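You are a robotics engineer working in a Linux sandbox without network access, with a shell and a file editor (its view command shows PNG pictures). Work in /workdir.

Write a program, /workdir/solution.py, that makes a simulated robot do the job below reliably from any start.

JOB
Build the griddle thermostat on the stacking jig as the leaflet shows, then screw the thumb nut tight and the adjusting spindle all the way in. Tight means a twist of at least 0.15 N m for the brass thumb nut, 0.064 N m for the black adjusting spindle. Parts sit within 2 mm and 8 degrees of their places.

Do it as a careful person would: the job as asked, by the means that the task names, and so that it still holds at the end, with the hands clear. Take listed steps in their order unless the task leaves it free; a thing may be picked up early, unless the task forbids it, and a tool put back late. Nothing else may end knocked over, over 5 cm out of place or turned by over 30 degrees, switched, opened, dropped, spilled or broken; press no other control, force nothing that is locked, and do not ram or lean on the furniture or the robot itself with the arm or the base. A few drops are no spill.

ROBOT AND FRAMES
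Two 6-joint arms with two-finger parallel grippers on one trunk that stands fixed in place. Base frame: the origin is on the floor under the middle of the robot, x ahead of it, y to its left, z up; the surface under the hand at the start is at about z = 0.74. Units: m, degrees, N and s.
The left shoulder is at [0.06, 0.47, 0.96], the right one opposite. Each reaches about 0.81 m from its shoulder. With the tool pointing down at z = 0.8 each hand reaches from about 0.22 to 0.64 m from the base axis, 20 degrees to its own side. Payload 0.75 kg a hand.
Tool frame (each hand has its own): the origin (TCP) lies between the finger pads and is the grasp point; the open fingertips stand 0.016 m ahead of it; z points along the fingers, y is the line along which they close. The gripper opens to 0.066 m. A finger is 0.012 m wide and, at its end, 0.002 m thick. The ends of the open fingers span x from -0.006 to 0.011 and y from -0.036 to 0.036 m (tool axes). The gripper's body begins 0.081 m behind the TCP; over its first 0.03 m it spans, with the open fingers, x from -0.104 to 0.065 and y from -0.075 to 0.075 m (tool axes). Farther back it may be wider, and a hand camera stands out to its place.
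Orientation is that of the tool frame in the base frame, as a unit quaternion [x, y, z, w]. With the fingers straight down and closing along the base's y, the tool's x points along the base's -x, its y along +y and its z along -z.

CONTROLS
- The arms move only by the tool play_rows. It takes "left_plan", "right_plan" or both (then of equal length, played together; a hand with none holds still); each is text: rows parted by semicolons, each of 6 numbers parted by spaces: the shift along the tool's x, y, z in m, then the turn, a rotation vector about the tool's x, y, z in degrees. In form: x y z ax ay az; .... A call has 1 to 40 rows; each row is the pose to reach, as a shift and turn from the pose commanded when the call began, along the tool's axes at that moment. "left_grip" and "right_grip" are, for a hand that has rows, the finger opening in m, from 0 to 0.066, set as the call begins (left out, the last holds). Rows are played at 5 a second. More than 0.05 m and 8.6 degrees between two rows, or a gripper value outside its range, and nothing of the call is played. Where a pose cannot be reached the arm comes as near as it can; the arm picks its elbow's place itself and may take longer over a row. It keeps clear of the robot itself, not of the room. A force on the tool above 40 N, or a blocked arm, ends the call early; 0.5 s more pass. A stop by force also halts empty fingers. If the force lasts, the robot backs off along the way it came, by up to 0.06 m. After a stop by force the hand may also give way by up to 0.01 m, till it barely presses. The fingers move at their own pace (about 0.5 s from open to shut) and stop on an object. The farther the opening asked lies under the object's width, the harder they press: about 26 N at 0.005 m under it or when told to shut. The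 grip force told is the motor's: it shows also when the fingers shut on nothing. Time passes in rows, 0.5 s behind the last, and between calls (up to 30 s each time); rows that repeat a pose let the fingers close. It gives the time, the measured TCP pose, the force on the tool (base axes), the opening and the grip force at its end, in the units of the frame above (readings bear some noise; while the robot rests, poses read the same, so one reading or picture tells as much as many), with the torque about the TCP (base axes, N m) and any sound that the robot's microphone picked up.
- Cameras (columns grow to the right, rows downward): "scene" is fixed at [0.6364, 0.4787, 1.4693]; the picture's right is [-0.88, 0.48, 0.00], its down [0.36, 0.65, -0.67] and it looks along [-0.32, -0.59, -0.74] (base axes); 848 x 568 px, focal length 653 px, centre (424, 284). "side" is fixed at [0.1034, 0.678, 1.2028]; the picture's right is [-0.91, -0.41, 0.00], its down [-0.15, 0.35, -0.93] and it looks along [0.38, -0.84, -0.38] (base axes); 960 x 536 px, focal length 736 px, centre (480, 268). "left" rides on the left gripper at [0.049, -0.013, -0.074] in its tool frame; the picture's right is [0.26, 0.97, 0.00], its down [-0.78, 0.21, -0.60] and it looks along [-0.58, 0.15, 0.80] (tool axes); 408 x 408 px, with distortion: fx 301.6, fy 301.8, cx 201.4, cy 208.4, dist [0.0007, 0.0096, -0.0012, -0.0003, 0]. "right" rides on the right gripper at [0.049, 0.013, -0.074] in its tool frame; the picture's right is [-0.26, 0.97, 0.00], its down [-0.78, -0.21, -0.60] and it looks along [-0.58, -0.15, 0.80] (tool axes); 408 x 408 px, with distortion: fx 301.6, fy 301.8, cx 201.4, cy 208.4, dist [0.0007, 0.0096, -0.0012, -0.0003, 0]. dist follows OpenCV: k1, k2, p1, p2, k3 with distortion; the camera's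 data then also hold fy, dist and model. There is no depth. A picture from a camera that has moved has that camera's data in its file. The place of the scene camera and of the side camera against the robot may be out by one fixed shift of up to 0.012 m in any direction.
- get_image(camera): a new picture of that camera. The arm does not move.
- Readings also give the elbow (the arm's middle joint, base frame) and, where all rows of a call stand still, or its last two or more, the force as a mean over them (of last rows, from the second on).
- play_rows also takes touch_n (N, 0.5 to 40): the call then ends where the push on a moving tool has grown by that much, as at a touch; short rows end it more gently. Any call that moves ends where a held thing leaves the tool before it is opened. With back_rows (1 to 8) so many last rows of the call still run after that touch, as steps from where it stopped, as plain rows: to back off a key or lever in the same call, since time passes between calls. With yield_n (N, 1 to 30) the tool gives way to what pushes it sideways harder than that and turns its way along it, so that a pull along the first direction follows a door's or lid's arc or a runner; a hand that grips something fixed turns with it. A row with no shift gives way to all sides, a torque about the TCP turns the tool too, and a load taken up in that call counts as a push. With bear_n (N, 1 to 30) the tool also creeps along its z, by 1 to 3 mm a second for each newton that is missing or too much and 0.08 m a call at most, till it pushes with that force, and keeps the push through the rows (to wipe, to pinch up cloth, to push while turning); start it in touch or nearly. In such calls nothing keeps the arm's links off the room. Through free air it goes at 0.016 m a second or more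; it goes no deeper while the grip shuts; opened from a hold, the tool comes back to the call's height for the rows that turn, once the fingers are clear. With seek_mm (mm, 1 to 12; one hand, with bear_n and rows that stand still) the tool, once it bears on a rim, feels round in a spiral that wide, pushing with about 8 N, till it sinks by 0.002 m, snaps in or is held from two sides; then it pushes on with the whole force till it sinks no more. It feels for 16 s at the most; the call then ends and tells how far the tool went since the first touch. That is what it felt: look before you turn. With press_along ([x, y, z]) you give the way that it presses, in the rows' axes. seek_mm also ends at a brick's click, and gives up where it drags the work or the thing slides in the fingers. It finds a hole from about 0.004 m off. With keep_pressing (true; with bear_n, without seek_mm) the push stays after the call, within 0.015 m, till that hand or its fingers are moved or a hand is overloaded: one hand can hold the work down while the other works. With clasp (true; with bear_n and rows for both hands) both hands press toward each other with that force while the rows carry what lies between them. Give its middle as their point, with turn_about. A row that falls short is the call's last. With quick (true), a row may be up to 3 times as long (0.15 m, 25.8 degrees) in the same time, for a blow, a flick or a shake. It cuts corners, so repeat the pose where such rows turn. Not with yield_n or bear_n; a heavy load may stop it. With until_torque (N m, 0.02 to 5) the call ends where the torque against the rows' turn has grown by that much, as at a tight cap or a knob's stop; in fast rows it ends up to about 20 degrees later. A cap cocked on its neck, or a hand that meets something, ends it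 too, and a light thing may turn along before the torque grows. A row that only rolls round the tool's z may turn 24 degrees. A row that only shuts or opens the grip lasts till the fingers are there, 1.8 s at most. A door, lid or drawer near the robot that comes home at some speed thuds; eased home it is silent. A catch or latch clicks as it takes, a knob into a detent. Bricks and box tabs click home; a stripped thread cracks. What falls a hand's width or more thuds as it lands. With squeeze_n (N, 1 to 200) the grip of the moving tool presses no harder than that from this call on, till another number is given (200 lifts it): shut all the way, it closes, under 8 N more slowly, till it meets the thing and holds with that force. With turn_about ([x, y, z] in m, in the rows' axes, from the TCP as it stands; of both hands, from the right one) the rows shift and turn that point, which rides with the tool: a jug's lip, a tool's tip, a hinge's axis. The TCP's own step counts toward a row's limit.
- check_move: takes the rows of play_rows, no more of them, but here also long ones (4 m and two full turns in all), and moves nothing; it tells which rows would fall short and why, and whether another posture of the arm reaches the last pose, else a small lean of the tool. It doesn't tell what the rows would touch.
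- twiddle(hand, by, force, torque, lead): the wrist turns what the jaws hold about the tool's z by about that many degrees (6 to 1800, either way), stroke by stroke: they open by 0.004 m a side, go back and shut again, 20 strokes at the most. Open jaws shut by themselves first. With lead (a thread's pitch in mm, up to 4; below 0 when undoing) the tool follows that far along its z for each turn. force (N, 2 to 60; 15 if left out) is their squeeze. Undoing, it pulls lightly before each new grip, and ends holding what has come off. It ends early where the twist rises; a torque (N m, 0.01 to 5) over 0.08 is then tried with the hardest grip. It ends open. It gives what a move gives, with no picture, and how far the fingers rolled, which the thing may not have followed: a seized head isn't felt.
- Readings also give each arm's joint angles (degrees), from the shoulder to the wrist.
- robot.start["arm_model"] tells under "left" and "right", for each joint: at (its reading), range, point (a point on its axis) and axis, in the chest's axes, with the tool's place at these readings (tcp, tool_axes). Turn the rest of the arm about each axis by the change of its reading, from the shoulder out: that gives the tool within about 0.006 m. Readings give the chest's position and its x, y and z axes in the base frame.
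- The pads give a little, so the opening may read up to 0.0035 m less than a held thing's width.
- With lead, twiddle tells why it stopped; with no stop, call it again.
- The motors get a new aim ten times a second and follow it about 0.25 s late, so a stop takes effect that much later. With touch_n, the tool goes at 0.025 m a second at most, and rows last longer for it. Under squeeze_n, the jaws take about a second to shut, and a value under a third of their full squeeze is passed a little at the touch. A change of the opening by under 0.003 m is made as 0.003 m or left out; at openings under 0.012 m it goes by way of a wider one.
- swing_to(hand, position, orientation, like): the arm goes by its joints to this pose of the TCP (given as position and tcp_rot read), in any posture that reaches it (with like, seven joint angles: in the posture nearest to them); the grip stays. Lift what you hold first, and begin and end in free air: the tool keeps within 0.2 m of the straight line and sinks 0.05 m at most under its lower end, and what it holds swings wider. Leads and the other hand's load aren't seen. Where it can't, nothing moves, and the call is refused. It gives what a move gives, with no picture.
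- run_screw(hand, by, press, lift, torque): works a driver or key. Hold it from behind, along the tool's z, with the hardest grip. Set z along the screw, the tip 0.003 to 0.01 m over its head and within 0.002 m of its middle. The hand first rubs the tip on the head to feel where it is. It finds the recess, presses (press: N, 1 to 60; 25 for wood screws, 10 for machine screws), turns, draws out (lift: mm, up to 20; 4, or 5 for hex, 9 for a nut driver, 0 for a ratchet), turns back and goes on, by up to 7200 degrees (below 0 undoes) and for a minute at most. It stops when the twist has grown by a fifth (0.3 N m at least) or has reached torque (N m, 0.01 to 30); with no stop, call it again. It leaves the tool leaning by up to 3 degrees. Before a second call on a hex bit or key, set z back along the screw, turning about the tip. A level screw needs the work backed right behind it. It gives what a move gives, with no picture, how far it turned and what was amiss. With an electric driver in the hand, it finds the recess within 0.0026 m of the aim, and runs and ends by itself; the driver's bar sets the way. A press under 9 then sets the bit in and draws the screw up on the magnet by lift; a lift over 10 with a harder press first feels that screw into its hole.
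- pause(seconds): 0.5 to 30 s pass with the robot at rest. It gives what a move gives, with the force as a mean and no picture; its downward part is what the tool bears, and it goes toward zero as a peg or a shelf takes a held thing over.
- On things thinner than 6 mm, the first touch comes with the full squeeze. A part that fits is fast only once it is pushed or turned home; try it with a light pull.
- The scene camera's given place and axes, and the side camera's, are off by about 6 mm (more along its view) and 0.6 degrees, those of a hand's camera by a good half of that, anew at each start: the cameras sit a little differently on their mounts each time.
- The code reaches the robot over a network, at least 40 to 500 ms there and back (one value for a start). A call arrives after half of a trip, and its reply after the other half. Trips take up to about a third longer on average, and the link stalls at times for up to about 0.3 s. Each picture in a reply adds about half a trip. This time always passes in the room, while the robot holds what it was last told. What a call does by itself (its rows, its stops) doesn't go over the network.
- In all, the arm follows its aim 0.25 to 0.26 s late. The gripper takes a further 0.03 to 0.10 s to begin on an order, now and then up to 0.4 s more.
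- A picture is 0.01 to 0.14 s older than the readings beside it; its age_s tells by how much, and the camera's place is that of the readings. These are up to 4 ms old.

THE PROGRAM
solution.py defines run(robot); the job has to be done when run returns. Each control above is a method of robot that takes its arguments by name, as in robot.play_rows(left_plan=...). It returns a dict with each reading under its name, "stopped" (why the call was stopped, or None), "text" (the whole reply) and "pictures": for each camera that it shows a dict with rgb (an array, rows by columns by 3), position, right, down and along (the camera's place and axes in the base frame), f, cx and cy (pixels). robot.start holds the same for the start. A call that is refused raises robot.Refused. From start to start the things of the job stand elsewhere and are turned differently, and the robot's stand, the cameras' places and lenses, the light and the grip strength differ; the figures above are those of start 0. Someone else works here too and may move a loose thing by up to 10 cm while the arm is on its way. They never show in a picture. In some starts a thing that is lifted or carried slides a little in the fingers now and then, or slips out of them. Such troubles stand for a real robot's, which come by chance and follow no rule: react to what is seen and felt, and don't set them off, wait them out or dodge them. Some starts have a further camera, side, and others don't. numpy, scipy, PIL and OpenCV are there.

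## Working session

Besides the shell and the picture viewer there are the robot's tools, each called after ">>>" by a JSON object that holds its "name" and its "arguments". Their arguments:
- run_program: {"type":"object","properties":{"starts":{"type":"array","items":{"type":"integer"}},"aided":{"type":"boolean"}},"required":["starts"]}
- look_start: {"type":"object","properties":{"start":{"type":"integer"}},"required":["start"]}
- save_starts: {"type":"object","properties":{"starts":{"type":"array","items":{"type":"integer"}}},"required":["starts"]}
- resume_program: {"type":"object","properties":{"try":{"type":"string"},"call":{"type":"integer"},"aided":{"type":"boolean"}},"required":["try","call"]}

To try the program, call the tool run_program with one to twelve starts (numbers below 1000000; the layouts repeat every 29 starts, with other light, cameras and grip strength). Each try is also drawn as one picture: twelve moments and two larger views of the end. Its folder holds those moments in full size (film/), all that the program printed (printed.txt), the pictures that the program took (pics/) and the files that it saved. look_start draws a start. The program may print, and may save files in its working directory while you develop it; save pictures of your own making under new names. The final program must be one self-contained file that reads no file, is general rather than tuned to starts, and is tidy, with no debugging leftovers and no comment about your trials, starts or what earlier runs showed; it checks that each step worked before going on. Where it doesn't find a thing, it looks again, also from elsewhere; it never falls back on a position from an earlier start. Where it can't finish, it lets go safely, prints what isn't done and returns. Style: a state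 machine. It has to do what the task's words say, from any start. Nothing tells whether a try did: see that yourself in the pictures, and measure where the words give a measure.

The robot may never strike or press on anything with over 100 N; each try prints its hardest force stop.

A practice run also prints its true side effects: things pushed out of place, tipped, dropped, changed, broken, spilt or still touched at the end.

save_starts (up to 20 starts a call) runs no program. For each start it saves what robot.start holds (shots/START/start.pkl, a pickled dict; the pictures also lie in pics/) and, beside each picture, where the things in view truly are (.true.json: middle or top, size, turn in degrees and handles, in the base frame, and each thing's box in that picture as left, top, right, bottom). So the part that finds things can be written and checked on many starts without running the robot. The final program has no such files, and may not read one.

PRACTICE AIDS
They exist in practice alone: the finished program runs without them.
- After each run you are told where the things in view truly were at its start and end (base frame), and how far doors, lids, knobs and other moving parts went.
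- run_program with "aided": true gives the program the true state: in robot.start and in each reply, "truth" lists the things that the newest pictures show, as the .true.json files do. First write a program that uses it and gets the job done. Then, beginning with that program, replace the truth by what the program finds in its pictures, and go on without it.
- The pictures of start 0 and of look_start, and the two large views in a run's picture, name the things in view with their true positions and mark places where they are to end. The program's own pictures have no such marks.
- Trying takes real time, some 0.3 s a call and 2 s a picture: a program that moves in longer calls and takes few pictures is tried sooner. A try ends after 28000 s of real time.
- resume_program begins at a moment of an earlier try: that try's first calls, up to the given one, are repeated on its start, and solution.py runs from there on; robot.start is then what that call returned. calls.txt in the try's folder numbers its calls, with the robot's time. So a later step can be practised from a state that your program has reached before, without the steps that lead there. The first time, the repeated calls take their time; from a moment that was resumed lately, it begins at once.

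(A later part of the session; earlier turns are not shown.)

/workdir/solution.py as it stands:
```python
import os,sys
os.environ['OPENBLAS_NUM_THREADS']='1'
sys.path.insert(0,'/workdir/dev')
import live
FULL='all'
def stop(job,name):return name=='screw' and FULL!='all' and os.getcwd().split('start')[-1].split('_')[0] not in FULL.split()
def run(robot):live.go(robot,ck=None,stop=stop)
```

```bash
cd /workdir && cat src/f_arm.py src/g_plan.py | head -c 29500
```

```text
# ---------------------------------------------------------------- the arms

UPPER_ARM, FOREARM, HAND, ELBOW_SET = 0.30588, 0.3, 0.19975, 11.31 * DEG
LOW = np.array([-175, -104, 18, -175, -105, -175]) * DEG
HIGH = np.array([175, 70, 178, 175, 126, 175]) * DEG
EASY_LOW = np.array([-175, -104, 18, -175, 8, -175]) * DEG
FULL_OPEN = 0.066
STRETCHED = 42 * DEG


class Stuck(Exception):
    """A move could not be made as it was planned."""


def fading(shift, out, bend):
    """Toward full stretch, the offset of an arm's base fades from its readings. Gives the change, and the elbow's turn."""
    full = np.sum(out * shift, -1) / (FOREARM * np.sin(bend / 2)) + 1e-9
    turn = np.clip(full, -8 * DEG, 8 * DEG)
    return (turn / full - 1)[..., None] * shift - out * (turn ** 2 * FOREARM / 4)[..., None], turn


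def elbow_cosine(wrist):
    return (norm(wrist) ** 2 - UPPER_ARM ** 2 - FOREARM ** 2) / (2 * UPPER_ARM * FOREARM)


class Arm:
    """One arm: its readings, what is known of their errors, and moves that allow for sag and friction."""

    JOINT_DOUBT = np.array([1.5, 1.5, 2, 3, 3, 3]) * DEG
    LOCAL_DOUBT = spread_of(0.4, 0.1)
    DOUBT = np.r_[JOINT_DOUBT, spread_of(8, 0.5), spread_of(3.5, 0.5), LOCAL_DOUBT]

    def __init__(self, robot, name):
        self.robot, self.name = robot, name
        self.side = s = 1 if name == 'left' else -1
        self.shoulder = np.array([0.06, 0.47 * s, 0.96])
        axes = np.array([[0.256 * s, 0.9667, 0], [-0.7756, 0.2052 * s, -0.597], [-0.577, 0.153 * s, 0.802]])
        u, _, vt = np.linalg.svd(axes.T)
        self.mount = pose([0.0486, -0.013 * s, -0.0738], u @ vt)
        self.offset, self.base, self.local = np.zeros(6), pose(self.shoulder), np.zeros(6)
        self.shift, self.stretch_doubt = np.zeros(3), spread_of(0.3, 0.01)
        self.belief, self.q = None, None
        self.read(robot.start)
        self.aim = self.q.copy()

    # The geometry.

    def chain(self, q):
        """The joints' places and axes and the tool's pose, from the shoulder."""
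        s = self.side
        A = rot_z(-s * q[0])
        elbow = A @ rot_y(q[1] + ELBOW_SET)[:, 2] * UPPER_ARM
        B = A @ rot_y(q[1] + q[2])
        wrist = elbow + B[:, 2] * FOREARM
        C = B @ rot_z(-s * q[3])
        R = C @ rot_y(q[4]) @ rot_z(-s * q[5])
        return (np.array([0 * UP, 0 * UP, elbow, elbow, wrist, wrist]),
                np.array([-s * UP, A[:, 1], A[:, 1], -s * B[:, 2], C[:, 1], -s * R[:, 2]]),
                pose(wrist + R[:, 2] * HAND, R))

    def stretch(self, q):
        """The direction from the shoulder to the wrist, and the elbow's bend."""
        return unit(self.chain(q + self.offset)[0][4]), q[2] + self.offset[2] - ELBOW_SET

    def tool_at(self, q):
        faded = fading(self.shift, *self.stretch(q))[0]
        return nudged(self.base @ shifted(self.chain(q + self.offset)[2], faded), self.local)

    def joints_for(self, T):
        """The readings at which the tool truly has this pose, or these poses; not a number out of reach."""
        back = inv(self.base)
        R = back[:3, :3] @ rot_exp(-self.local[3:]) @ T[..., :3, :3]
        wrist = apply(back, T[..., :3, 3] - self.local[:3]) - R[..., 2] * HAND
        true_bend, faded, turn = np.arccos(np.minimum(elbow_cosine(wrist + self.shift), 1)), 0, 8 * DEG
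        for _ in range(3):
            faded, turn = fading(self.shift, unit(wrist), np.maximum(true_bend + turn, DEG))
        wrist = wrist - faded
        c = np.where(true_bend > 0, elbow_cosine(wrist), 1)
        turn, bend = np.arctan2(wrist[..., 1], wrist[..., 0]), np.arccos(np.where(np.abs(c) < 1, c, np.nan))
        lift = (np.arctan2(norm(wrist[..., :2]), wrist[..., 2])
                - np.arctan2(FOREARM * np.sin(bend), UPPER_ARM + FOREARM * c))
        across = np.stack([-np.sin(turn), np.cos(turn), 0 * turn], -1)
        along = cross(across, UP) * np.sin(lift + bend)[..., None] + UP * np.cos(lift + bend)[..., None]
        M = np.stack([cross(across, along), across, along], -2) @ R
        s = -self.side
        q = np.stack([s * turn, lift - ELBOW_SET, bend + ELBOW_SET, s * np.arctan2(M[..., 1, 2], M[..., 0, 2]),
                      np.arccos(np.clip(M[..., 2, 2], -1, 1)), s * np.arctan2(M[..., 2, 1], -M[..., 2, 0])], -1)
        return wrap(q - self.offset)

    def ease(self, T):
        """How far, in degrees, the arm stays from its limits, a straight wrist and its own base at these poses."""
        q = self.joints_for(T)
        joints = (np.minimum(q - EASY_LOW, HIGH - q) * [1, 3, 0.65, 1, 1, 1]).min(-1) / DEG
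        return np.nan_to_num(np.minimum(joints, (norm(T[..., :2, 3] - self.shoulder[:2]) - 0.18) / (2 * MM)), nan=-90)

    def finger_pose(self, side):
        return self.tool @ pose([0, side * self.opening / 2, 0])

    @property
    def camera(self):
        return self.tool @ self.mount

    # The unknowns, as the belief handles them.

    def state(self):
        return self.offset, self.base, self.mount, self.local

    def set(self, state, d):
        self.offset, self.base = state[0] + d[:6], nudged(state[1], d[6:12])
        self.mount, self.local = nudged(state[2], d[12:18]), state[3] + d[18:]
        self.tool = self.tool_at(self.q)

    def effect(self, point):
        places, axes, _ = self.chain(self.q + self.offset)
        axes = axes @ self.base[:3, :3].T
        joints = np.c_[cross(axes, point - apply(self.base, places)), axes].T
        return np.c_[joints, lever(point - self.base[:3, 3]), np.zeros((6, 6)), lever(point - self.tool[:3, 3])]

    def camera_effect(self, point, size):
        A = np.zeros((6, size))
        A[:, self.at] = self.effect(point)
        A[:, self.at[12:18]] = lever(point - self.camera[:3, 3]) @ both(self.tool[:3, :3])
        return A

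    # Readings and moves.

    def read(self, reply):
        """Takes the joint angles, refined by the finer reading of the tool's pose."""
        q = np.delete(reply[self.name + '_joint angles'], 2) * DEG
        told = pose(reply[self.name + '_position'] - self.shoulder,
                    Rotation.from_quat(reply[self.name + '_tcp_rot']).as_matrix())
        places, axes, T = self.chain(q)
        weight = 1 / spread_of(0.03, 0.04)
        J = np.c_[cross(axes, T[:3, 3] - places), axes].T * weight[:, None]
        q = q + np.linalg.solve(J.T @ J + np.eye(6) / (0.04 * DEG) ** 2, J.T @ (gap(told, T) * weight))
        if self.belief:
            was, now = np.maximum(STRETCHED - np.array([self.q[2], q[2]]), 0) / DEG
            keep = np.exp(-norm(q - self.q) / (40 * DEG) - abs(now - was) / 40)
            self.local = self.local * keep
            self.belief.fade(self.at[18:], keep, self.LOCAL_DOUBT + now * self.stretch_doubt)
        self.q, self.tool, self.reply = q, self.tool_at(q), reply
        self.opening = reply[self.name + '_opening']

    def give(self, q):
        """For each joint: the aim's lead that bears the arm's weight, and the lead that friction takes."""
        places, axes, T = self.chain(q)
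        elbow, wrist = places[2], places[4]
        masses = ((0.8, elbow * 0.7, 2), (0.7, elbow + (wrist - elbow) * 0.6, 4), (0.75, apply(T, [0, 0, -0.115]), 6))
        load = sum(np.sum(axes * cross(at - places, -9.81 * m * UP), 1) * (np.arange(6) < n) for m, at, n in masses)
        sag = -load * np.array([0, 0.17, 0.16, 0.55, 0.55, 0])
        friction = np.array([0.25, 0.15, 0.15, 0.12, 0.12, 0.35]) + np.abs(load) * np.array([0, 0.087, 0.09, 0, 0, 0])
        return sag * DEG, friction * DEG

    def told(self, q):
        return shifted(self.chain(q)[2], self.shoulder)

    def anchor(self, q):
        """Commands these joints outright, so that the pose from which rows count is known."""
        aim = np.clip(q + self.give(q)[0], LOW + 0.01, HIGH - 0.01)
        T = self.told(aim)
        self.read(self.robot.swing_to(hand=self.name, position=T[:3, 3].tolist(),
                                      orientation=Rotation.from_matrix(T[:3, :3]).as_quat().tolist(),
                                      like=np.insert(aim / DEG, 2, 0).tolist()))
        self.aim = aim

    def between(self, start, end):
        """Aims that lead to the end by steps no longer than a row may be."""
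        d, middle = gap(self.told(end), self.told(start)), (start + end) / 2
        if norm(d[:3]) < 0.048 and norm(d[3:]) < 8.3 * DEG and np.abs(end - start).max() < 20 * DEG:
            return [end]
        return self.between(start, middle) + self.between(middle, end)

    def play(self, aims, grip=None, **options):
        """Plays joint aims as rows."""
        steps = [self.aim]
        for aim in np.clip(aims, LOW + 0.005, HIGH - 0.005):
            steps += self.between(steps[-1], aim)
        if grip is not None:
            options[self.name + '_grip'] = float(np.clip(grip, 0, FULL_OPEN))
        for k in range(1, len(steps), 40):
            back = inv(self.told(self.aim))
            rows = [back @ self.told(q) for q in steps[k:k + 40]]
            plan = ';'.join(' '.join('%.6f' % v for v in np.r_[T[:3, 3], rot_log(T[:3, :3]) / DEG]) for T in rows)
            self.read(self.robot.play_rows(**{self.name + '_plan': plan}, **options))
            self.aim, stopped = steps[k:k + 40][-1], self.reply['stopped']
            if stopped or np.abs(self.q - self.aim).max() > 12 * DEG:
                self.anchor(self.q)
                raise Stuck(stopped or 'the %s arm did not follow' % self.name)

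    def follow(self, path, grip=None, wait=0, rest=True, **options):
        """Takes the joints along a path, after some rows of waiting. With rest, they are left so as not to creep."""
        aims, last = [self.aim] * wait, self.q
        for q in path:
            sag, friction = self.give(q)
            aims.append(q + sag + friction * np.clip((q - last) / (0.04 * DEG), -1, 1))
            last = q
        aims += [aims[-1]] * 2
        if rest and last[2] > 38 * DEG:
            aims.append(last + sag)
        self.play(aims, grip, **options)

    def path_through(self, tools):
        path = self.joints_for(np.array(tools))
        if not np.abs(np.diff(np.r_[[self.q], path], axis=0)).max() < 50 * DEG:
            raise Stuck('out of reach')
        return path

    def glide(self, T, step=0.008, **options):
        """Takes the tool along a straight line."""
        d = gap(T, self.tool)
        n = int(max(norm(d[:3]) / step, norm(d[3:]) / (5 * DEG))) + 1
        self.follow(self.path_through([nudged(self.tool, d * k / n) for k in range(1, n + 1)]), **options)

    def jaws(self, opening, **options):
        self.play([self.aim] * 4, opening, **options)

    def view(self):
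        view = View(self.robot.get_image(camera=self.name)['pictures'][self.name])
        view.T = self.camera
        return view
# ---------------------------------------------------------------- choosing grips

TIP = np.array([3.4, 0.4, 16]) * MM
DOWN = np.diag([-1.0, 1.0, -1.0])
JAW = Block((-22.6, 19.5), (6, 26.5), (-40, 16), BLACK, top=((-1.5, 8.3), (0, 1.5)))
JAW_ROOT = Block((-24, 27), (6, 42), (-81, -40), BLACK)
# The rail, the camera blocks on its two sides, and the wrist.
BODY = (Block((-38, 38), (-77, 77), (-108, -74), BLACK), Block((-104, -30), (-28, 28), (-150, -92), BLACK),
        Block((30, 68), (-30, 30), (-100, -70), BLACK, top=((38, 58), (-30, 30))),
        Block((-45, 45), (-45, 45), (-230, -108), BLACK))
HOUSING = np.concatenate([P for block in BODY for P, _, _ in block.edges(0.06)] + [block.rim for block in BODY])
JAW_END = np.concatenate([P[P[:, 2] > 0.008] for P, _, _ in JAW.edges(0.002)] + [JAW.rim[1::2]]) + [0, TIP[1], 0]
PICK_PLAY, RELEASE_PLAY = 9 * MM, 6 * MM
# The heights over its seat at which a part that is well on its way may be let go, in mm.
LET_GO = {'bimetal': (0, 4, 8, 12), 'brass': (0, 4, 7), 'copper': (0, 2), 'ring': (0, 3), 'tube': (0, 6)}


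class Grip:
    """A way to hold a part: the tool's pose in the part's frame, and the width between the jaws."""

    def __init__(self, T, width, worth=0.0):
        self.T, self.width, self.worth = T, width, worth


def grip_at(point, turn, lean, width, worth=0.0, beyond=0.0):
    """The grip whose fingertips lie at a point of the part, or beyond it. The hand leans about the jaws' line."""
    R = rot_z(turn * DEG) @ rot_y(lean * DEG) @ DOWN
    return Grip(pose((np.array(point) + R[:, 2] * beyond) * MM - R @ TIP, R), width * MM, worth)


LEANS = [s * a for a in (0, 8, 14, 20, 25, 30, 35, 40, 45, 50, 55) for s in (1, -1)][1:]
SIDEWAYS = [s * a for a in range(65, 126, 10) for s in (1, -1)]
OVERHEAD = range(135, 226, 15)


def corner_drop(lean):
    """How far the lowest corner of a leaning fingertip lies under its middle, in mm."""
    return 4.9 * abs(np.sin(lean * DEG))


def reach_past(lean):
    """How far past a round rim's axis a leaning fingertip must reach so as not to squeeze it out, in mm."""
    return np.clip(-lean / 9, -3.6, 3.6)


def edge_grips(places, thick, under):
    """Grips on a strip's edges, with the fingers reaching more or less far past it, from above and from below."""
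    depths = ((3, 0), (2.1, 1), (1.4, 3))
    return ([grip_at((x, 0, corner_drop(lean) - depth), turn, lean, 16, worth - loss)
             for x, worth in places for depth, loss in depths for turn in (0, 180) for lean in LEANS]
            + [grip_at((x, 0, thick + depth - corner_drop(lean)), turn, lean, 16, -loss)
               for x in under for depth, loss in depths for turn in (0, 180) for lean in OVERHEAD])


def eye_grips():
    """Grips across the round end of a strip, which let the hand come from aslant."""
    return [grip_at(rot_z(turn * DEG) @ (reach_past(lean), 0, corner_drop(lean) - 3), turn, lean, 20, -2)
            for turn in np.add.outer((0, 180), (-25, -13, 13, 25)).ravel() for lean in LEANS]


def knob_grips(x, foot, top, width, worth, turns=range(0, 360, 15)):
    """Grips on something that stands up from a strip."""
    return [grip_at((x, 0, foot + 0.9 + corner_drop(lean)), turn, lean, width, worth - max(corner_drop(lean) - 2, 0))
            for turn in turns for lean in LEANS if foot + corner_drop(lean) < top - 3.7]


def tab_grips(x):
    return knob_grips(x, 1.1, 11, 1.1, -3, (90, 270)) + knob_grips(x, 1.1, 11, 10, -6, (0, 180))


def round_grips(height, centre, width, leans=()):
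    """Grips on a round part: from above with the fingertips at this height, and from other sides past its centre."""
    return ([grip_at((reach_past(lean) * corner_drop(lean) / 5, 0, max(height, corner_drop(lean) + 0.5)), 0, lean, width)
             for lean in LEANS]
            + [grip_at((0, 0, centre), 0, lean, width, -1, min(3.5, width * 0.2)) for lean in leans])


NEAR_HOLE = ((11, -0.5), (14, 0), (17, -0.5))
GRIPS = {
    'bracket': [grip_at((0, 0, 20), turn, lean, 6) for turn in range(0, 360, 15) for lean in LEANS]
    + [grip_at((0, 0, 20), turn, lean, 6, -2, 2.5) for turn in (90, 270) for lean in SIDEWAYS],
    'bimetal': edge_grips(NEAR_HOLE + ((27, -0.5),), 1.2, (30, 35)) + eye_grips() + knob_grips(44, 1.2, 9, 7, -5),
    'brass': edge_grips(NEAR_HOLE + ((27, -0.5),), 1.1, (30, 36)) + eye_grips() + tab_grips(-34.45),
    'copper': edge_grips(NEAR_HOLE + ((21, -1.5),), 1.1, (30, 36)) + eye_grips() + tab_grips(-25.45),
    'bridge': edge_grips(((13, 0), (17, 0), (22, -0.5), (27, -1.5)), 2.4, (30, 37, 44, 51, 58))
    + eye_grips() + knob_grips(44, 2.4, 11.6, 14.6, -3)
    + [grip_at((44, 0, 8.2), turn, lean, 14.6, -5, 2.5) for turn in (90, 270) for lean in (65, 75, -65, -75)],
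    'tube': round_grips(14, 15, 11.8, SIDEWAYS) + [grip_at((0, 0, 15), 0, lean, 11.8, -2.5, 0.6) for lean in SIDEWAYS],
    'ring': round_grips(3.2, 4, 22),
    'nut': round_grips(6, 8, 23.6, OVERHEAD),
    'spindle': round_grips(28, 30, 25, SIDEWAYS + list(OVERHEAD)),
}
PUSHES = [grip_at((0, 0, corner_drop(lean)), turn, lean, 0) for turn in range(0, 360, 15) for lean in LEANS]


def hand_room(tool, opening, cloud):
    """The least gaps of the fingers and of the rest of the hand to a cloud, and of the fingers to the table."""
    Q = apply(inv(tool), cloud)
    half = np.c_[Q[:, 0], np.abs(Q[:, 1] - TIP[1]) - opening / 2, Q[:, 2]]
    fingers = JAW.depth(half[norm(half) < 0.07]).min(initial=1)
    rest = min([JAW_ROOT.depth(half).min(initial=1)] + [block.depth(Q[Q[:, 2] < -0.04]).min(initial=1) for block in BODY])
    tips = JAW.rim + [0, opening / 2, 0]
    return fingers, rest, apply(tool, np.r_[tips, tips * [1, -1, 1]])[:, 2].min() - TABLE_Z


def housing_room(tools):
    """How far the hand's housing keeps from the table and from the robot's platform."""
    P = spread_over(tools, HOUSING)
    return np.minimum(P[..., 2] - TABLE_Z, np.maximum(P[..., 0] - PLATFORM_X, P[..., 2] - PLATFORM_Z)).min(-1)


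def cloud_of(things, near, radius=0.25):
    P = np.concatenate([apply(t.T, np.r_[t.shape.skin, t.shape.P[::2]]) for t in things])
    rim = np.linspace([PLATFORM_X, -0.6, PLATFORM_Z], [PLATFORM_X, 0.6, PLATFORM_Z], 150)
    P = np.r_[P, rim, rim - 0.03 * UP, rim - 0.06 * UP]
    return P[norm(P[:, :2] - near[:2]) < radius]


def like_poses(kind, T):
    """The poses in which a part looks the same as at T. Those of a lying one have its y axis nearly level."""
    if kind not in ROUND:
        return np.array([T])
    if abs(T[2, 2]) > 0.95:
        spins = np.arange(0, 360, 10) * DEG
    else:
        spins = np.arctan2(T[2, 1], T[2, 0]) + np.add.outer((0, 180), (0, 12, -12, 24, -24, 36, -36)).ravel() * DEG
    found = [T @ pose(R=rot_z(a)) for a in spins]
    if kind in TWO_ENDED:
        found += [S @ pose(2 * SHAPES[kind].centre, DOWN) for S in found]
    return np.array(found)


def reach_score(arm, tools):
    """How well the arm gets to these poses from above, and how well its camera sees then: about 0 at best."""
    above = tools.copy()
    above[..., 2, 3] += 0.07
    ease = np.minimum(arm.ease(tools), arm.ease(above))
    lean = np.arccos(np.clip(-tools[..., 2, 2], -1, 1)) / DEG
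    score = (np.minimum(ease - 14, 0) * 0.6 - lean / 24 - np.maximum(lean - 55, 0) / 2
             + 0.5 * (tools[..., 2, 0] > 0.05) - 8 * tools[..., 2, 1] ** 2)
    score[(ease < 4) | (lean > 68)] = -np.inf
    room = housing_room(tools[score > -np.inf]) / MM
    score[score > -np.inf] += np.where(room > 6, np.minimum(room - 20, 0) * 0.4, -np.inf)
    return score


def room_score(tool, opening, cloud):
    """About 0 where the hand has ample room, and very low where it would brush against something."""
    fingers, rest, table = np.min([hand_room(shifted(tool, h * MM * UP), opening, cloud) for h in (2, 14)], 0) / MM
    if fingers < -1.5 or rest < 2 or table < 1.2:
        return -np.inf
    return min(fingers - 4, 0) * 1.5 + min(rest - 20, 0) * 0.4 - 15 * (fingers < 0.8 or rest < 6 or table < 1.8)


def pinch_score(tool, width, things):
    """0 where the fingertips can shut to this width without meeting other things."""
    P = JAW_END + [0, width / 2, 0]
    P = apply(tool, np.r_[P, P * [1, -1, 1] + [0, 2 * TIP[1], 0]])
    return 10 * min([0] + [t.shape.depth(apply(inv(t.T), P)).min() / MM + 0.5 for t in things
                           if norm(apply(t.T, t.shape.centre) - P[0]) < t.shape.reach + 0.03])


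class Stance:
    """How well each arm can use each grip on a part at one place, or lifted over it, with this play of the jaws."""

    def __init__(self, arms, kind, T, others, grips=None, play=PICK_PLAY, lifts=(0,)):
        self.arms, self.grips, self.play, poses = arms, grips or GRIPS[kind], play, like_poses(kind, T)
        self.poses = np.array([shifted(S, lift * MM * UP) for lift in lifts for S in poses])
        self.tools = self.poses @ np.array([g.T for g in self.grips])[:, None]
        self.scores = np.array([reach_score(arm, self.tools) for arm in arms]) - 0.4 * np.repeat(lifts, len(poses))
        self.others, self.cloud, self.checked = others, None, set()

    def check(self, arm, grip):
        """Takes the hand's room into the best score of this arm and grip. False if it was in already."""
        at = grip, self.scores[arm, grip].argmax()
        if at in self.checked:
            return False
        if self.cloud is None:
            self.cloud = cloud_of(self.others, self.poses[0, :3, 3])
        self.checked.add(at)
        tool, width = self.tools[at], self.grips[grip].width
        room = room_score(tool, width + self.play, self.cloud)
        self.scores[(slice(None),) + at] += room if room == -np.inf else room + pinch_score(tool, width, self.others)
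        return True


def at_seat(arms, kind, goal, others, grips=None):
    return Stance(arms, kind, goal, others, grips, RELEASE_PLAY, LET_GO.get(kind, (0,)))


class Carry:
    """The best arm and grip for taking a part through some stances, with its pose at the first and the last."""

    def __init__(self, *stances, floor=-np.inf):
        worth = np.array([g.worth for g in stances[0].grips])
        while True:
            total = sum(s.scores.max(2) for s in stances) + worth
            at = np.unravel_index(total.argmax(), total.shape)
            self.score = total[at]
            if self.score <= floor or not any(s.check(*at) for s in stances[::-1]):
                break
        self.arm, self.grip = stances[0].arms[at[0]], stances[0].grips[at[1]]
        self.start, self.to = (s.poses[s.scores[at].argmax()] for s in (stances[0], stances[-1]))
        self.route = 'goal'


def resting_places(part, others, goal):
    """Poses where the part could be laid down, each with its cost: on the rack's rails, then on free table.

    One that lies askew may also be set down as it is, to settle by itself.
    """
    usual, like = RESTS[part.kind][0], rest_like(part.kind, part.T)
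    rests = [(usual, 0)] + [(like, 0)] * (like is not usual)
    if abs(tilt_of(part.T) - tilt_of(like)) > 20 * DEG and part.kind not in TWO_ENDED:
        rests.append((shifted(part.T, UP * (TABLE_Z - apply(part.T, part.shape.P)[:, 2].min())), 6))
    for rack in (t for t in others if t.kind == 'rack' and part.kind in ('bimetal', 'brass')):
        for T in (rack.T @ pose(np.array([-35, y, 17]) * MM) for y in (-42, 0, 42)):
            if all(t.shape.depth(apply(inv(t.T) @ T, part.shape.P)).min() > 0.012 for t in others if not t.fixed):
                yield 1, T
    cloud = cloud_of(others, goal, 1)[::3, :2]
    spots = np.array(list(itertools.product(np.arange(0.27, 0.6, 0.04), np.arange(-0.4, 0.41, 0.04))))
    detours = 10 * norm(spots - goal[:2]) + 5 * norm(spots - part.T[:2, 3])
    for detour, (x, y) in zip(np.sort(detours), spots[detours.argsort()]):
        near = cloud[norm(cloud - (x, y)) < 0.09]
        for rest, risk in rests:
            for yaw in range(0, 1 if part.kind in ROUND and abs(rest[2, 2]) > 0.95 else 360, 30):
                T = pose(R=rot_z(yaw * DEG)) @ rest
                T[:2, 3] += (x, y) - apply(T, part.shape.centre)[:2]
                if not len(near) or norm(apply(T, part.shape.P[::12])[:, None, :2] - near).min() > 0.024:
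                    yield detour + risk, T


def by_the_table(arms, part, begin, end, best, good=-12.0):
    """A better way than the best so far, on which the part is laid down and taken anew, if there is one."""
    places = resting_places(part, end.others, end.poses[0, :3, 3])
    floor = best.score
    ceiling = Carry(begin).score + Carry(end).score - 8 if floor < good else floor
    for count, (detour, T) in enumerate(places):
        if floor >= min(good - count / 25, ceiling) or count > 500:
            break
        cost = 4 + detour
        there = Stance(begin.arms, part.kind, T, end.others, begin.grips, RELEASE_PLAY, (0, 2))
        first = Carry(begin, there, floor=floor + cost)
        if first.score > floor + cost:
            rest = floor + cost - first.score
            second = Carry(Stance(arms, part.kind, T, end.others), end, floor=rest)
            if second.score > rest:
                floor, best, first.route = first.score + second.score - cost, first, 'table'
    return best


def plan_carry(arms, part, goal, things, direct=True, shunned=()):
    """How to take the part toward its goal: straight there, by the table, or by the other hand. None if no way."""
    others = [t for t in things if t is not part]
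    begin, end = Stance(arms, part.kind, part.T, others), at_seat(arms, part.kind, goal, others)
    begin.scores -= 4 * np.array([shunned.count(g) for g in begin.grips])[:, None]
    if part.kind not in TWO_ENDED and part.T[2, 2] < -0.6:
        best = Carry(begin)
        best.route = 'hand'
    else:
        best = Carry(begin, end)
        if not direct:
            best.score = -np.inf
        best = by_the_table(arms, part, begin, end, best)
    return best if best.score > -np.inf else None


class Holding(Stance):
    """A part as it lies in a hand."""

    def __init__(self, part, width):
        self.arms, self.grips, self.poses = [part.holder], [Grip(inv(part.own), width)], np.array([part.T])
        self.scores = np.zeros((1, 1, 1))

    def check(self, arm, grip):
        return False


def plan_placing(arms, part, width, goal, things, direct=True):
    """Where to take a part that is in a hand: to its goal or, failing that, to the table. None if nowhere."""
    others, begin = [t for t in things if t is not part], Holding(part, width)
    best = Carry(begin, at_seat(begin.arms, part.kind, goal, others, begin.grips))
    if not direct:
        best.score = -np.inf
    best = by_the_table(arms, part, begin, at_seat(arms, part.kind, goal, others), best, -16.0)
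    return best if best.score > -np.inf else None


def plan_handover(taker, part, width, goal, things):
    """The other hand's grip on a held part, and the part's pose in the air for the change of hands."""
    giver, held = part.holder, inv(part.own)
    fingers = [apply(held @ pose([0, side * width / 2, 0]), np.r_[s.skin, s.P]) for side in FINGERS for s in FINGERS[side]]
    cloud = np.concatenate(fingers + [apply(held, HOUSING)])
    end = at_seat([taker], part.kind, goal, [t for t in things if t is not part])
    worth = np.array([g.worth - 20 * (g.T[2, 2] > -0.5) for g in end.grips]) + np.maximum(end.scores[0].max(1), -10)
    spins = [pose(R=rot_z(a * DEG)) for a in range(0, 360 if part.kind in ROUND else 1, 45)]
    airs = np.tile(np.eye(4), (3000, 1, 1))
    airs[:, :3, :3] = Rotation.random(len(airs), random_state=0).as_matrix()
    airs[:, :3, 3] = np.random.default_rng(0).uniform((0.32, -0.08, 0.93), (0.44, 0.08, 1.02), (len(airs), 3))

    def comfort(arm, T):
        tools = airs @ np.array([T, T @ pose([0, 0, -0.07])])[:, None]
        toward = -arm.side * tools[0, :, 1, 2]
        return np.minimum(np.minimum(arm.ease(tools), (housing_room(tools) - 0.015) / MM).min(0), 25) + 10 * toward

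    giving, found = comfort(giver, held), []
    for k in np.argsort(-worth):
        for T in (S @ end.grips[k].T for S in spins):
            gaps = [hand_room(T @ pose([0, 0, -h]), end.grips[k].width + PICK_PLAY, cloud)[:2] for h in (0, 0.02)]
            if np.min(gaps) > 5 * MM:
                both_arms = np.minimum(giving, comfort(taker, T))
                found.append((worth[k] + 0.5 * both_arms.max(), Grip(T, end.grips[k].width), airs[both_arms.argmax()]))
        if len(found) > 15:
            break
    return max(found, key=lambda f: f[0])[1:] if found else (None, None)


def plan_push(arms, part, things, random, distance=0.045):
    """How shut fingers best push a part into the open, as a carry of the point that they touch. None if no way."""
    others, P = [t for t in things if t is not part], apply(part.T, part.shape.P)
    level = max(P[:, 2].min() + 2.5 * MM, P[:, 2].mean() - 2 * MM)
    high, found = P[P[:, 2] > level], []
    aim = np.r_[high[:, :2].mean(0), level]
    for way, across, _ in (rot_z(a).T for a in np.arange(0, 360, 20) * DEG):
        swept = P + way * np.linspace(0, distance, 10)[1:, None, None]
        gaps = np.min([t.shape.depth(apply(inv(t.T), swept)).min(1) for t in others if t.fixed], 0)
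        rear = ((high - aim) @ way)[np.abs((high - aim) @ across) < 4 * MM].min(initial=1)
        for back in (0.006, 0.016) if gaps.min() > -1.5 * MM and rear < 1 else ():
            places = [pose(aim + way * d) for d in rear + np.r_[-back, np.linspace(0, distance, 7)]]
            push = Carry(*(Stance(arms, None, T, others if k else things, PUSHES, play=0) for k, T in enumerate(places)))
            push.score += 200 * min(gaps[-1], 0.05) - 5 * way[0] + random.normal(0, 2)
            found.append(push)
    return max((push for push in found if push.score > -np.inf), key=lambda push: push.score, default=None)


class Strokes:
    """The arm, grip and arc with which an upright round part is best turned about its axis."""

    def __init__(self, arms, kind, axis, height, things):
        self.axis, self.score = axis, -np.inf
        width, cloud = GRIPS[kind][0].width / MM, cloud_of(things, axis[:3, 3])
        angles = np.arange(0, 720, 3) * DEG
        spins = np.array([axis @ pose(R=rot_z(a)) for a in angles])
        found = []
        for arm, lean in itertools.product(arms, LEANS):
            grip = grip_at((-6 * np.sin(lean * DEG), 0, height), 0, lean, width)
            ease = np.where(housing_room(spins @ grip.T) > 0.012, arm.ease(spins @ grip.T), -90)
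            smooth = np.r_[np.abs(np.diff(arm.joints_for(spins @ grip.T), axis=0)).max(1) < 14 * DEG, False]
            for margin in (12, 9, 7, 5):
                good = np.r_[False, (ease > margin) & smooth, False]
                for a, b in zip(*(np.flatnonzero(
```

```bash
cd /workdir && grep -n "\.ray(\|on_plane\|every\|\.index\b\|\.length\b\|bored\|_edge(" src/*.py; cat dev/live.py; cat dev/wrap.py; awk 'length>125 {print FILENAME": "FNR": "length}' src/*.py
```

```text
src/b_shape.py:103:        found = [self._edge(*e, s.stuff, 1) for s in solids for e in s.edges(self.step)]
src/b_shape.py:104:        found += [self._edge(*e, None, -1) for b in bores for e in b.edges(self.step)]
src/b_shape.py:122:    def _edge(self, P, A, B, stuff, side):
src/b_shape.py:131:    def depth(self, P, bored=True):
src/b_shape.py:133:        for b in self.bores if bored else ():
src/c_view.py:55:    def on_plane(self, uv, z):
src/c_view.py:56:        D = self.ray(uv)
src/c_view.py:66:    def __init__(self, view, shape, T, others=(), every=1):
src/c_view.py:70:        index = np.flatnonzero(keep)[::every]
src/c_view.py:76:        self.view, self.index = view, index
src/c_view.py:85:        self.length = norm(along) / (0.1 * MM)
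"""dev wrapper: logging + checkpoints around src"""
import lib
from lib import *
import io,traceback,resource
class Rob:
    def __init__(s,r):s.r=r;s.start=r.start;s.n=0;s.Refused=r.Refused;s.truth={};s.t=0;s.pic=None
    def __getattr__(s,k):
        if k.startswith('__'):raise AttributeError(k)
        f=getattr(s.r,k)
        def g(**kw):
            o=f(**kw);s.n+=1;s.last=o;s.t=o.get('t',s.t)
            if k=='get_image':s.truth=o.get('truth') or []
            else:
                x=[l for l in o['text'].split('\n') if l.strip() and(':' not in l or l.split(':')[0].split('_')[0].split(' ')[0] not in('t','left','right','chest'))]
                if x or o['stopped']:L('   !! n%d'%s.n,o['stopped'],x)
            return o
        return g
LOG=None;R=None;NL=[0]
def L(*a):
    if LOG is None:return
    if LOG.tell()>3e6:os._exit(1)
    print(*a,file=LOG,flush=True)
lib.print=L
def V(d):return '['+' '.join('%.1f'%x for x in d)+']'
def wrap_(cls,name,f):
    o=getattr(cls,name);setattr(cls,name,lambda s,*a,**k:f(o,s,*a,**k))
JOB=[None]
def observe(o,s,view,arm):
    T0=arm.camera;p=JOB[0].part;P0=p.own if p else None;m=o(s,view,arm)
    if JOB[0].cur not in('survey_fixtures','survey_parts','judge'):
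        L('    look',NL[0],arm.name[0],'cam',V(gap(arm.camera,T0)*U6),'part',V(gap(p.own,P0)*U6) if p else '',' '.join('%s%s %.2f'%('*'*(t is p),t.kind[:5],x) for t,x in m.items() if t is p or x<.35))
    pickle.dump((NL[0],JOB[0].cur,cv2.imencode('.jpg',view.rgb,[1,93])[1],view.T,view.f,view.c,[(t.kind,t.T) for t in s.things],arm.name,arm.tool,arm.opening),LOOKS);LOOKS.flush();NL[0]+=1
    return m
wrap_(Belief,'observe',observe)
def glide(o,s,T,*a,**k):
    o(s,T,*a,**k);r=s.reply;L('    glide n%d'%R.n,s.name[0],'err',V(gap(s.tool,T)*U6),'F',V(r[s.name+'_ft_force']),'op %.1f'%(s.opening*1e3),'ease %.0f'%s.ease(T))
wrap_(Arm,'glide',glide)
def dip(o,s,mouth):
    n=R.n;ok=o(s,mouth);L('    dip',ok,'trims',R.n-n-1,V((apply(s.part.T,s.steps[0].lead)-mouth)*1e3),'F',V(s.arm.reply[s.arm.name+'_ft_force']));return ok
wrap_(Job,'dip',dip)
def find(o,s,kinds,shots,*a,**k):
    t0=time.process_time();F=o(s,kinds,shots,*a,**k)
    L('   find',len(kinds),'in',len(shots),':','; '.join('%s %s y%.0f t%.0f'%(t.kind,V(apply(t.T,t.shape.centre)*1e3),yaw_of(t.T)/DEG,tilt_of(t.T)/DEG) for t in F),'%.1fs'%(time.process_time()-t0));return F
wrap_(Bench,'find',find)
def finds(o,s,*a):
    F=o(s,*a)
    if JOB[0].cur=='locate':L('     finds',' | '.join('%s y%.0f t%.0f c%.2f e%.2f w%.2f'%(V(apply(f.T,s.shape.centre)*1e3),yaw_of(f.T)/DEG,tilt_of(f.T)/DEG,f.colour,f.edges,f.worth) for f in F[:3]))
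    return F
wrap_(Search,'finds',finds)
def presence(o,s,*a):
    r=o(s,*a);L('     presence %.2f'%r);return r
wrap_(Bench,'presence',presence)
TQ=['']
def play(o,s,aims,grip=None,**k):
    try:o(s,aims,grip,**k)
    finally:
        j=JOB[0]
        if j.cur=='stroke' and grip==0:
            r=s.reply;F=np.array(r[s.name+'_ft_force']);M=np.array(r[s.name+'_torque'])+cross(s.tool[:3,3]-j.part.T[:3,3],F)
            TQ[0]='F%s Mz %.3f grip %.1f op %.1f'%(V(F),M[2],r[s.name+'_gripper_force'],s.opening*1e3)
wrap_(Arm,'play',play)
SH={id(v):k for k,v in SHAPES.items()}
class Pk(pickle.Pickler):
    def persistent_id(s,o):
        if isinstance(o,Rob):return 'robot'
        if o is getattr(R,'Refused',1):return 'refused'
        if isinstance(o,Shape):return SH.get(id(o))
        if isinstance(o,Step):return 'step%d'%STEPS.index(o)
class Un(pickle.Unpickler):
    def persistent_load(s,k):return R if k=='robot' else getattr(R,'Refused',Stuck) if k=='refused' else STEPS[int(k[4:])] if k[:4]=='step' else SHAPES[k]
def TR(kind):
    th=R.truth.get('things',[]) if isinstance(R.truth,dict) else R.truth
    return [{k:v for k,v in t.items() if k not in('name','box','size','foot_top_z')} for t in th if NAMES.get(t.get('name'))==kind]
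def enter(o,s,state):
    s.cur=state.__name__;p=s.part
    if s.cur not in('stroke','judge','next_step'):L('== %s n%d t%.0f cpu%.0f'%(s.cur,R.n,R.t,time.process_time()),s.steps[0].kind if s.steps else '',p.kind if p else '')
    if s.cur in('choose','thread','screw','hand_over','pick','check'):
        for a in s.arms:a.reply={k:v for k,v in a.reply.items() if k!='pictures'}
        with open('ck%d_%s.pkl'%(R.n,s.cur),'wb') as f:Pk(f).dump((s,NL[0]))
    nxt=o(s,state);c=s.carry
    if s.cur=='judge':L('   STROKE n%d turns %.2f h %.2f gently %d'%(R.n,s.turns,s.height_of_part()*1e3,s.gently),TQ[0],TR(p.kind)) if s.part else 0
    if s.cur=='check':L('CHECK',p.kind,V(gap(p.T,s.seat(s.steps[0]))*U6),nxt.__name__,TR(p.kind))
    if s.cur=='survey_fixtures':L('   shifts',[V(a.shift*1e3) for a in s.arms],'bases',[V((a.base[:3,3]-a.shoulder)*1e3) for a in s.arms])
    if s.cur in('plan','route') and c:
        g=c.grip.T;L('   carry',c.route,c.arm.name,'score %.1f'%c.score,'tip',V(apply(g,TIP)*1e3),'z',np.round(g[:3,2],2),'w%.0f'%(c.grip.width*1e3),'to',V(c.to[:3,3]*1e3),'y%.0f'%(yaw_of(c.to)/DEG))
    return nxt
wrap_(Job,'enter',enter)
def go(robot,ck=None,stop=None):
    global LOG,R,LOOKS
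    LOG=open('log.txt','w');LOOKS=open('looks.pkl','wb');R=Rob(robot)
    if ck:
        job,NL[0]=Un(open(ck,'rb')).load();R.n=int(os.path.basename(ck)[2:].split('_')[0])
        for a in job.arms:a.read(robot.start)
        first=job.cur;job.start=getattr(job,first)
    else:job=Job(R)
    JOB[0]=job
    if stop:
        e=Job.enter
        Job.enter=lambda s,st:None if stop(s,st.__name__) else e(s,st)
    try:job.run()
    except Exception:L(traceback.format_exc());print(traceback.format_exc()[-300:])
    print('left',[s.kind for s in job.steps],'n',R.n,'cpu %.0f'%time.process_time(),'MB',resource.getrusage(0).ru_maxrss>>10,'repeats',{'%d%s'%(11-k[0],k[1]):v for k,v in job.visits.items() if v>1 and k[1] not in('choose','judge','plan','locate')})
"""wrap.py 'full starts' [ck] -> dev solution.py; starts not listed stop before screwing"""
import sys
open('/workdir/solution.py','w').write('''import os,sys
os.environ['OPENBLAS_NUM_THREADS']='1'
sys.path.insert(0,'/workdir/dev')
import live
FULL=%r
def stop(job,name):return name=='screw' and FULL!='all' and os.getcwd().split('start')[-1].split('_')[0] not in FULL.split()
def run(robot):live.go(robot,ck=%r,stop=stop)
'''%(sys.argv[1],sys.argv[2] if len(sys.argv)>2 else None))
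```

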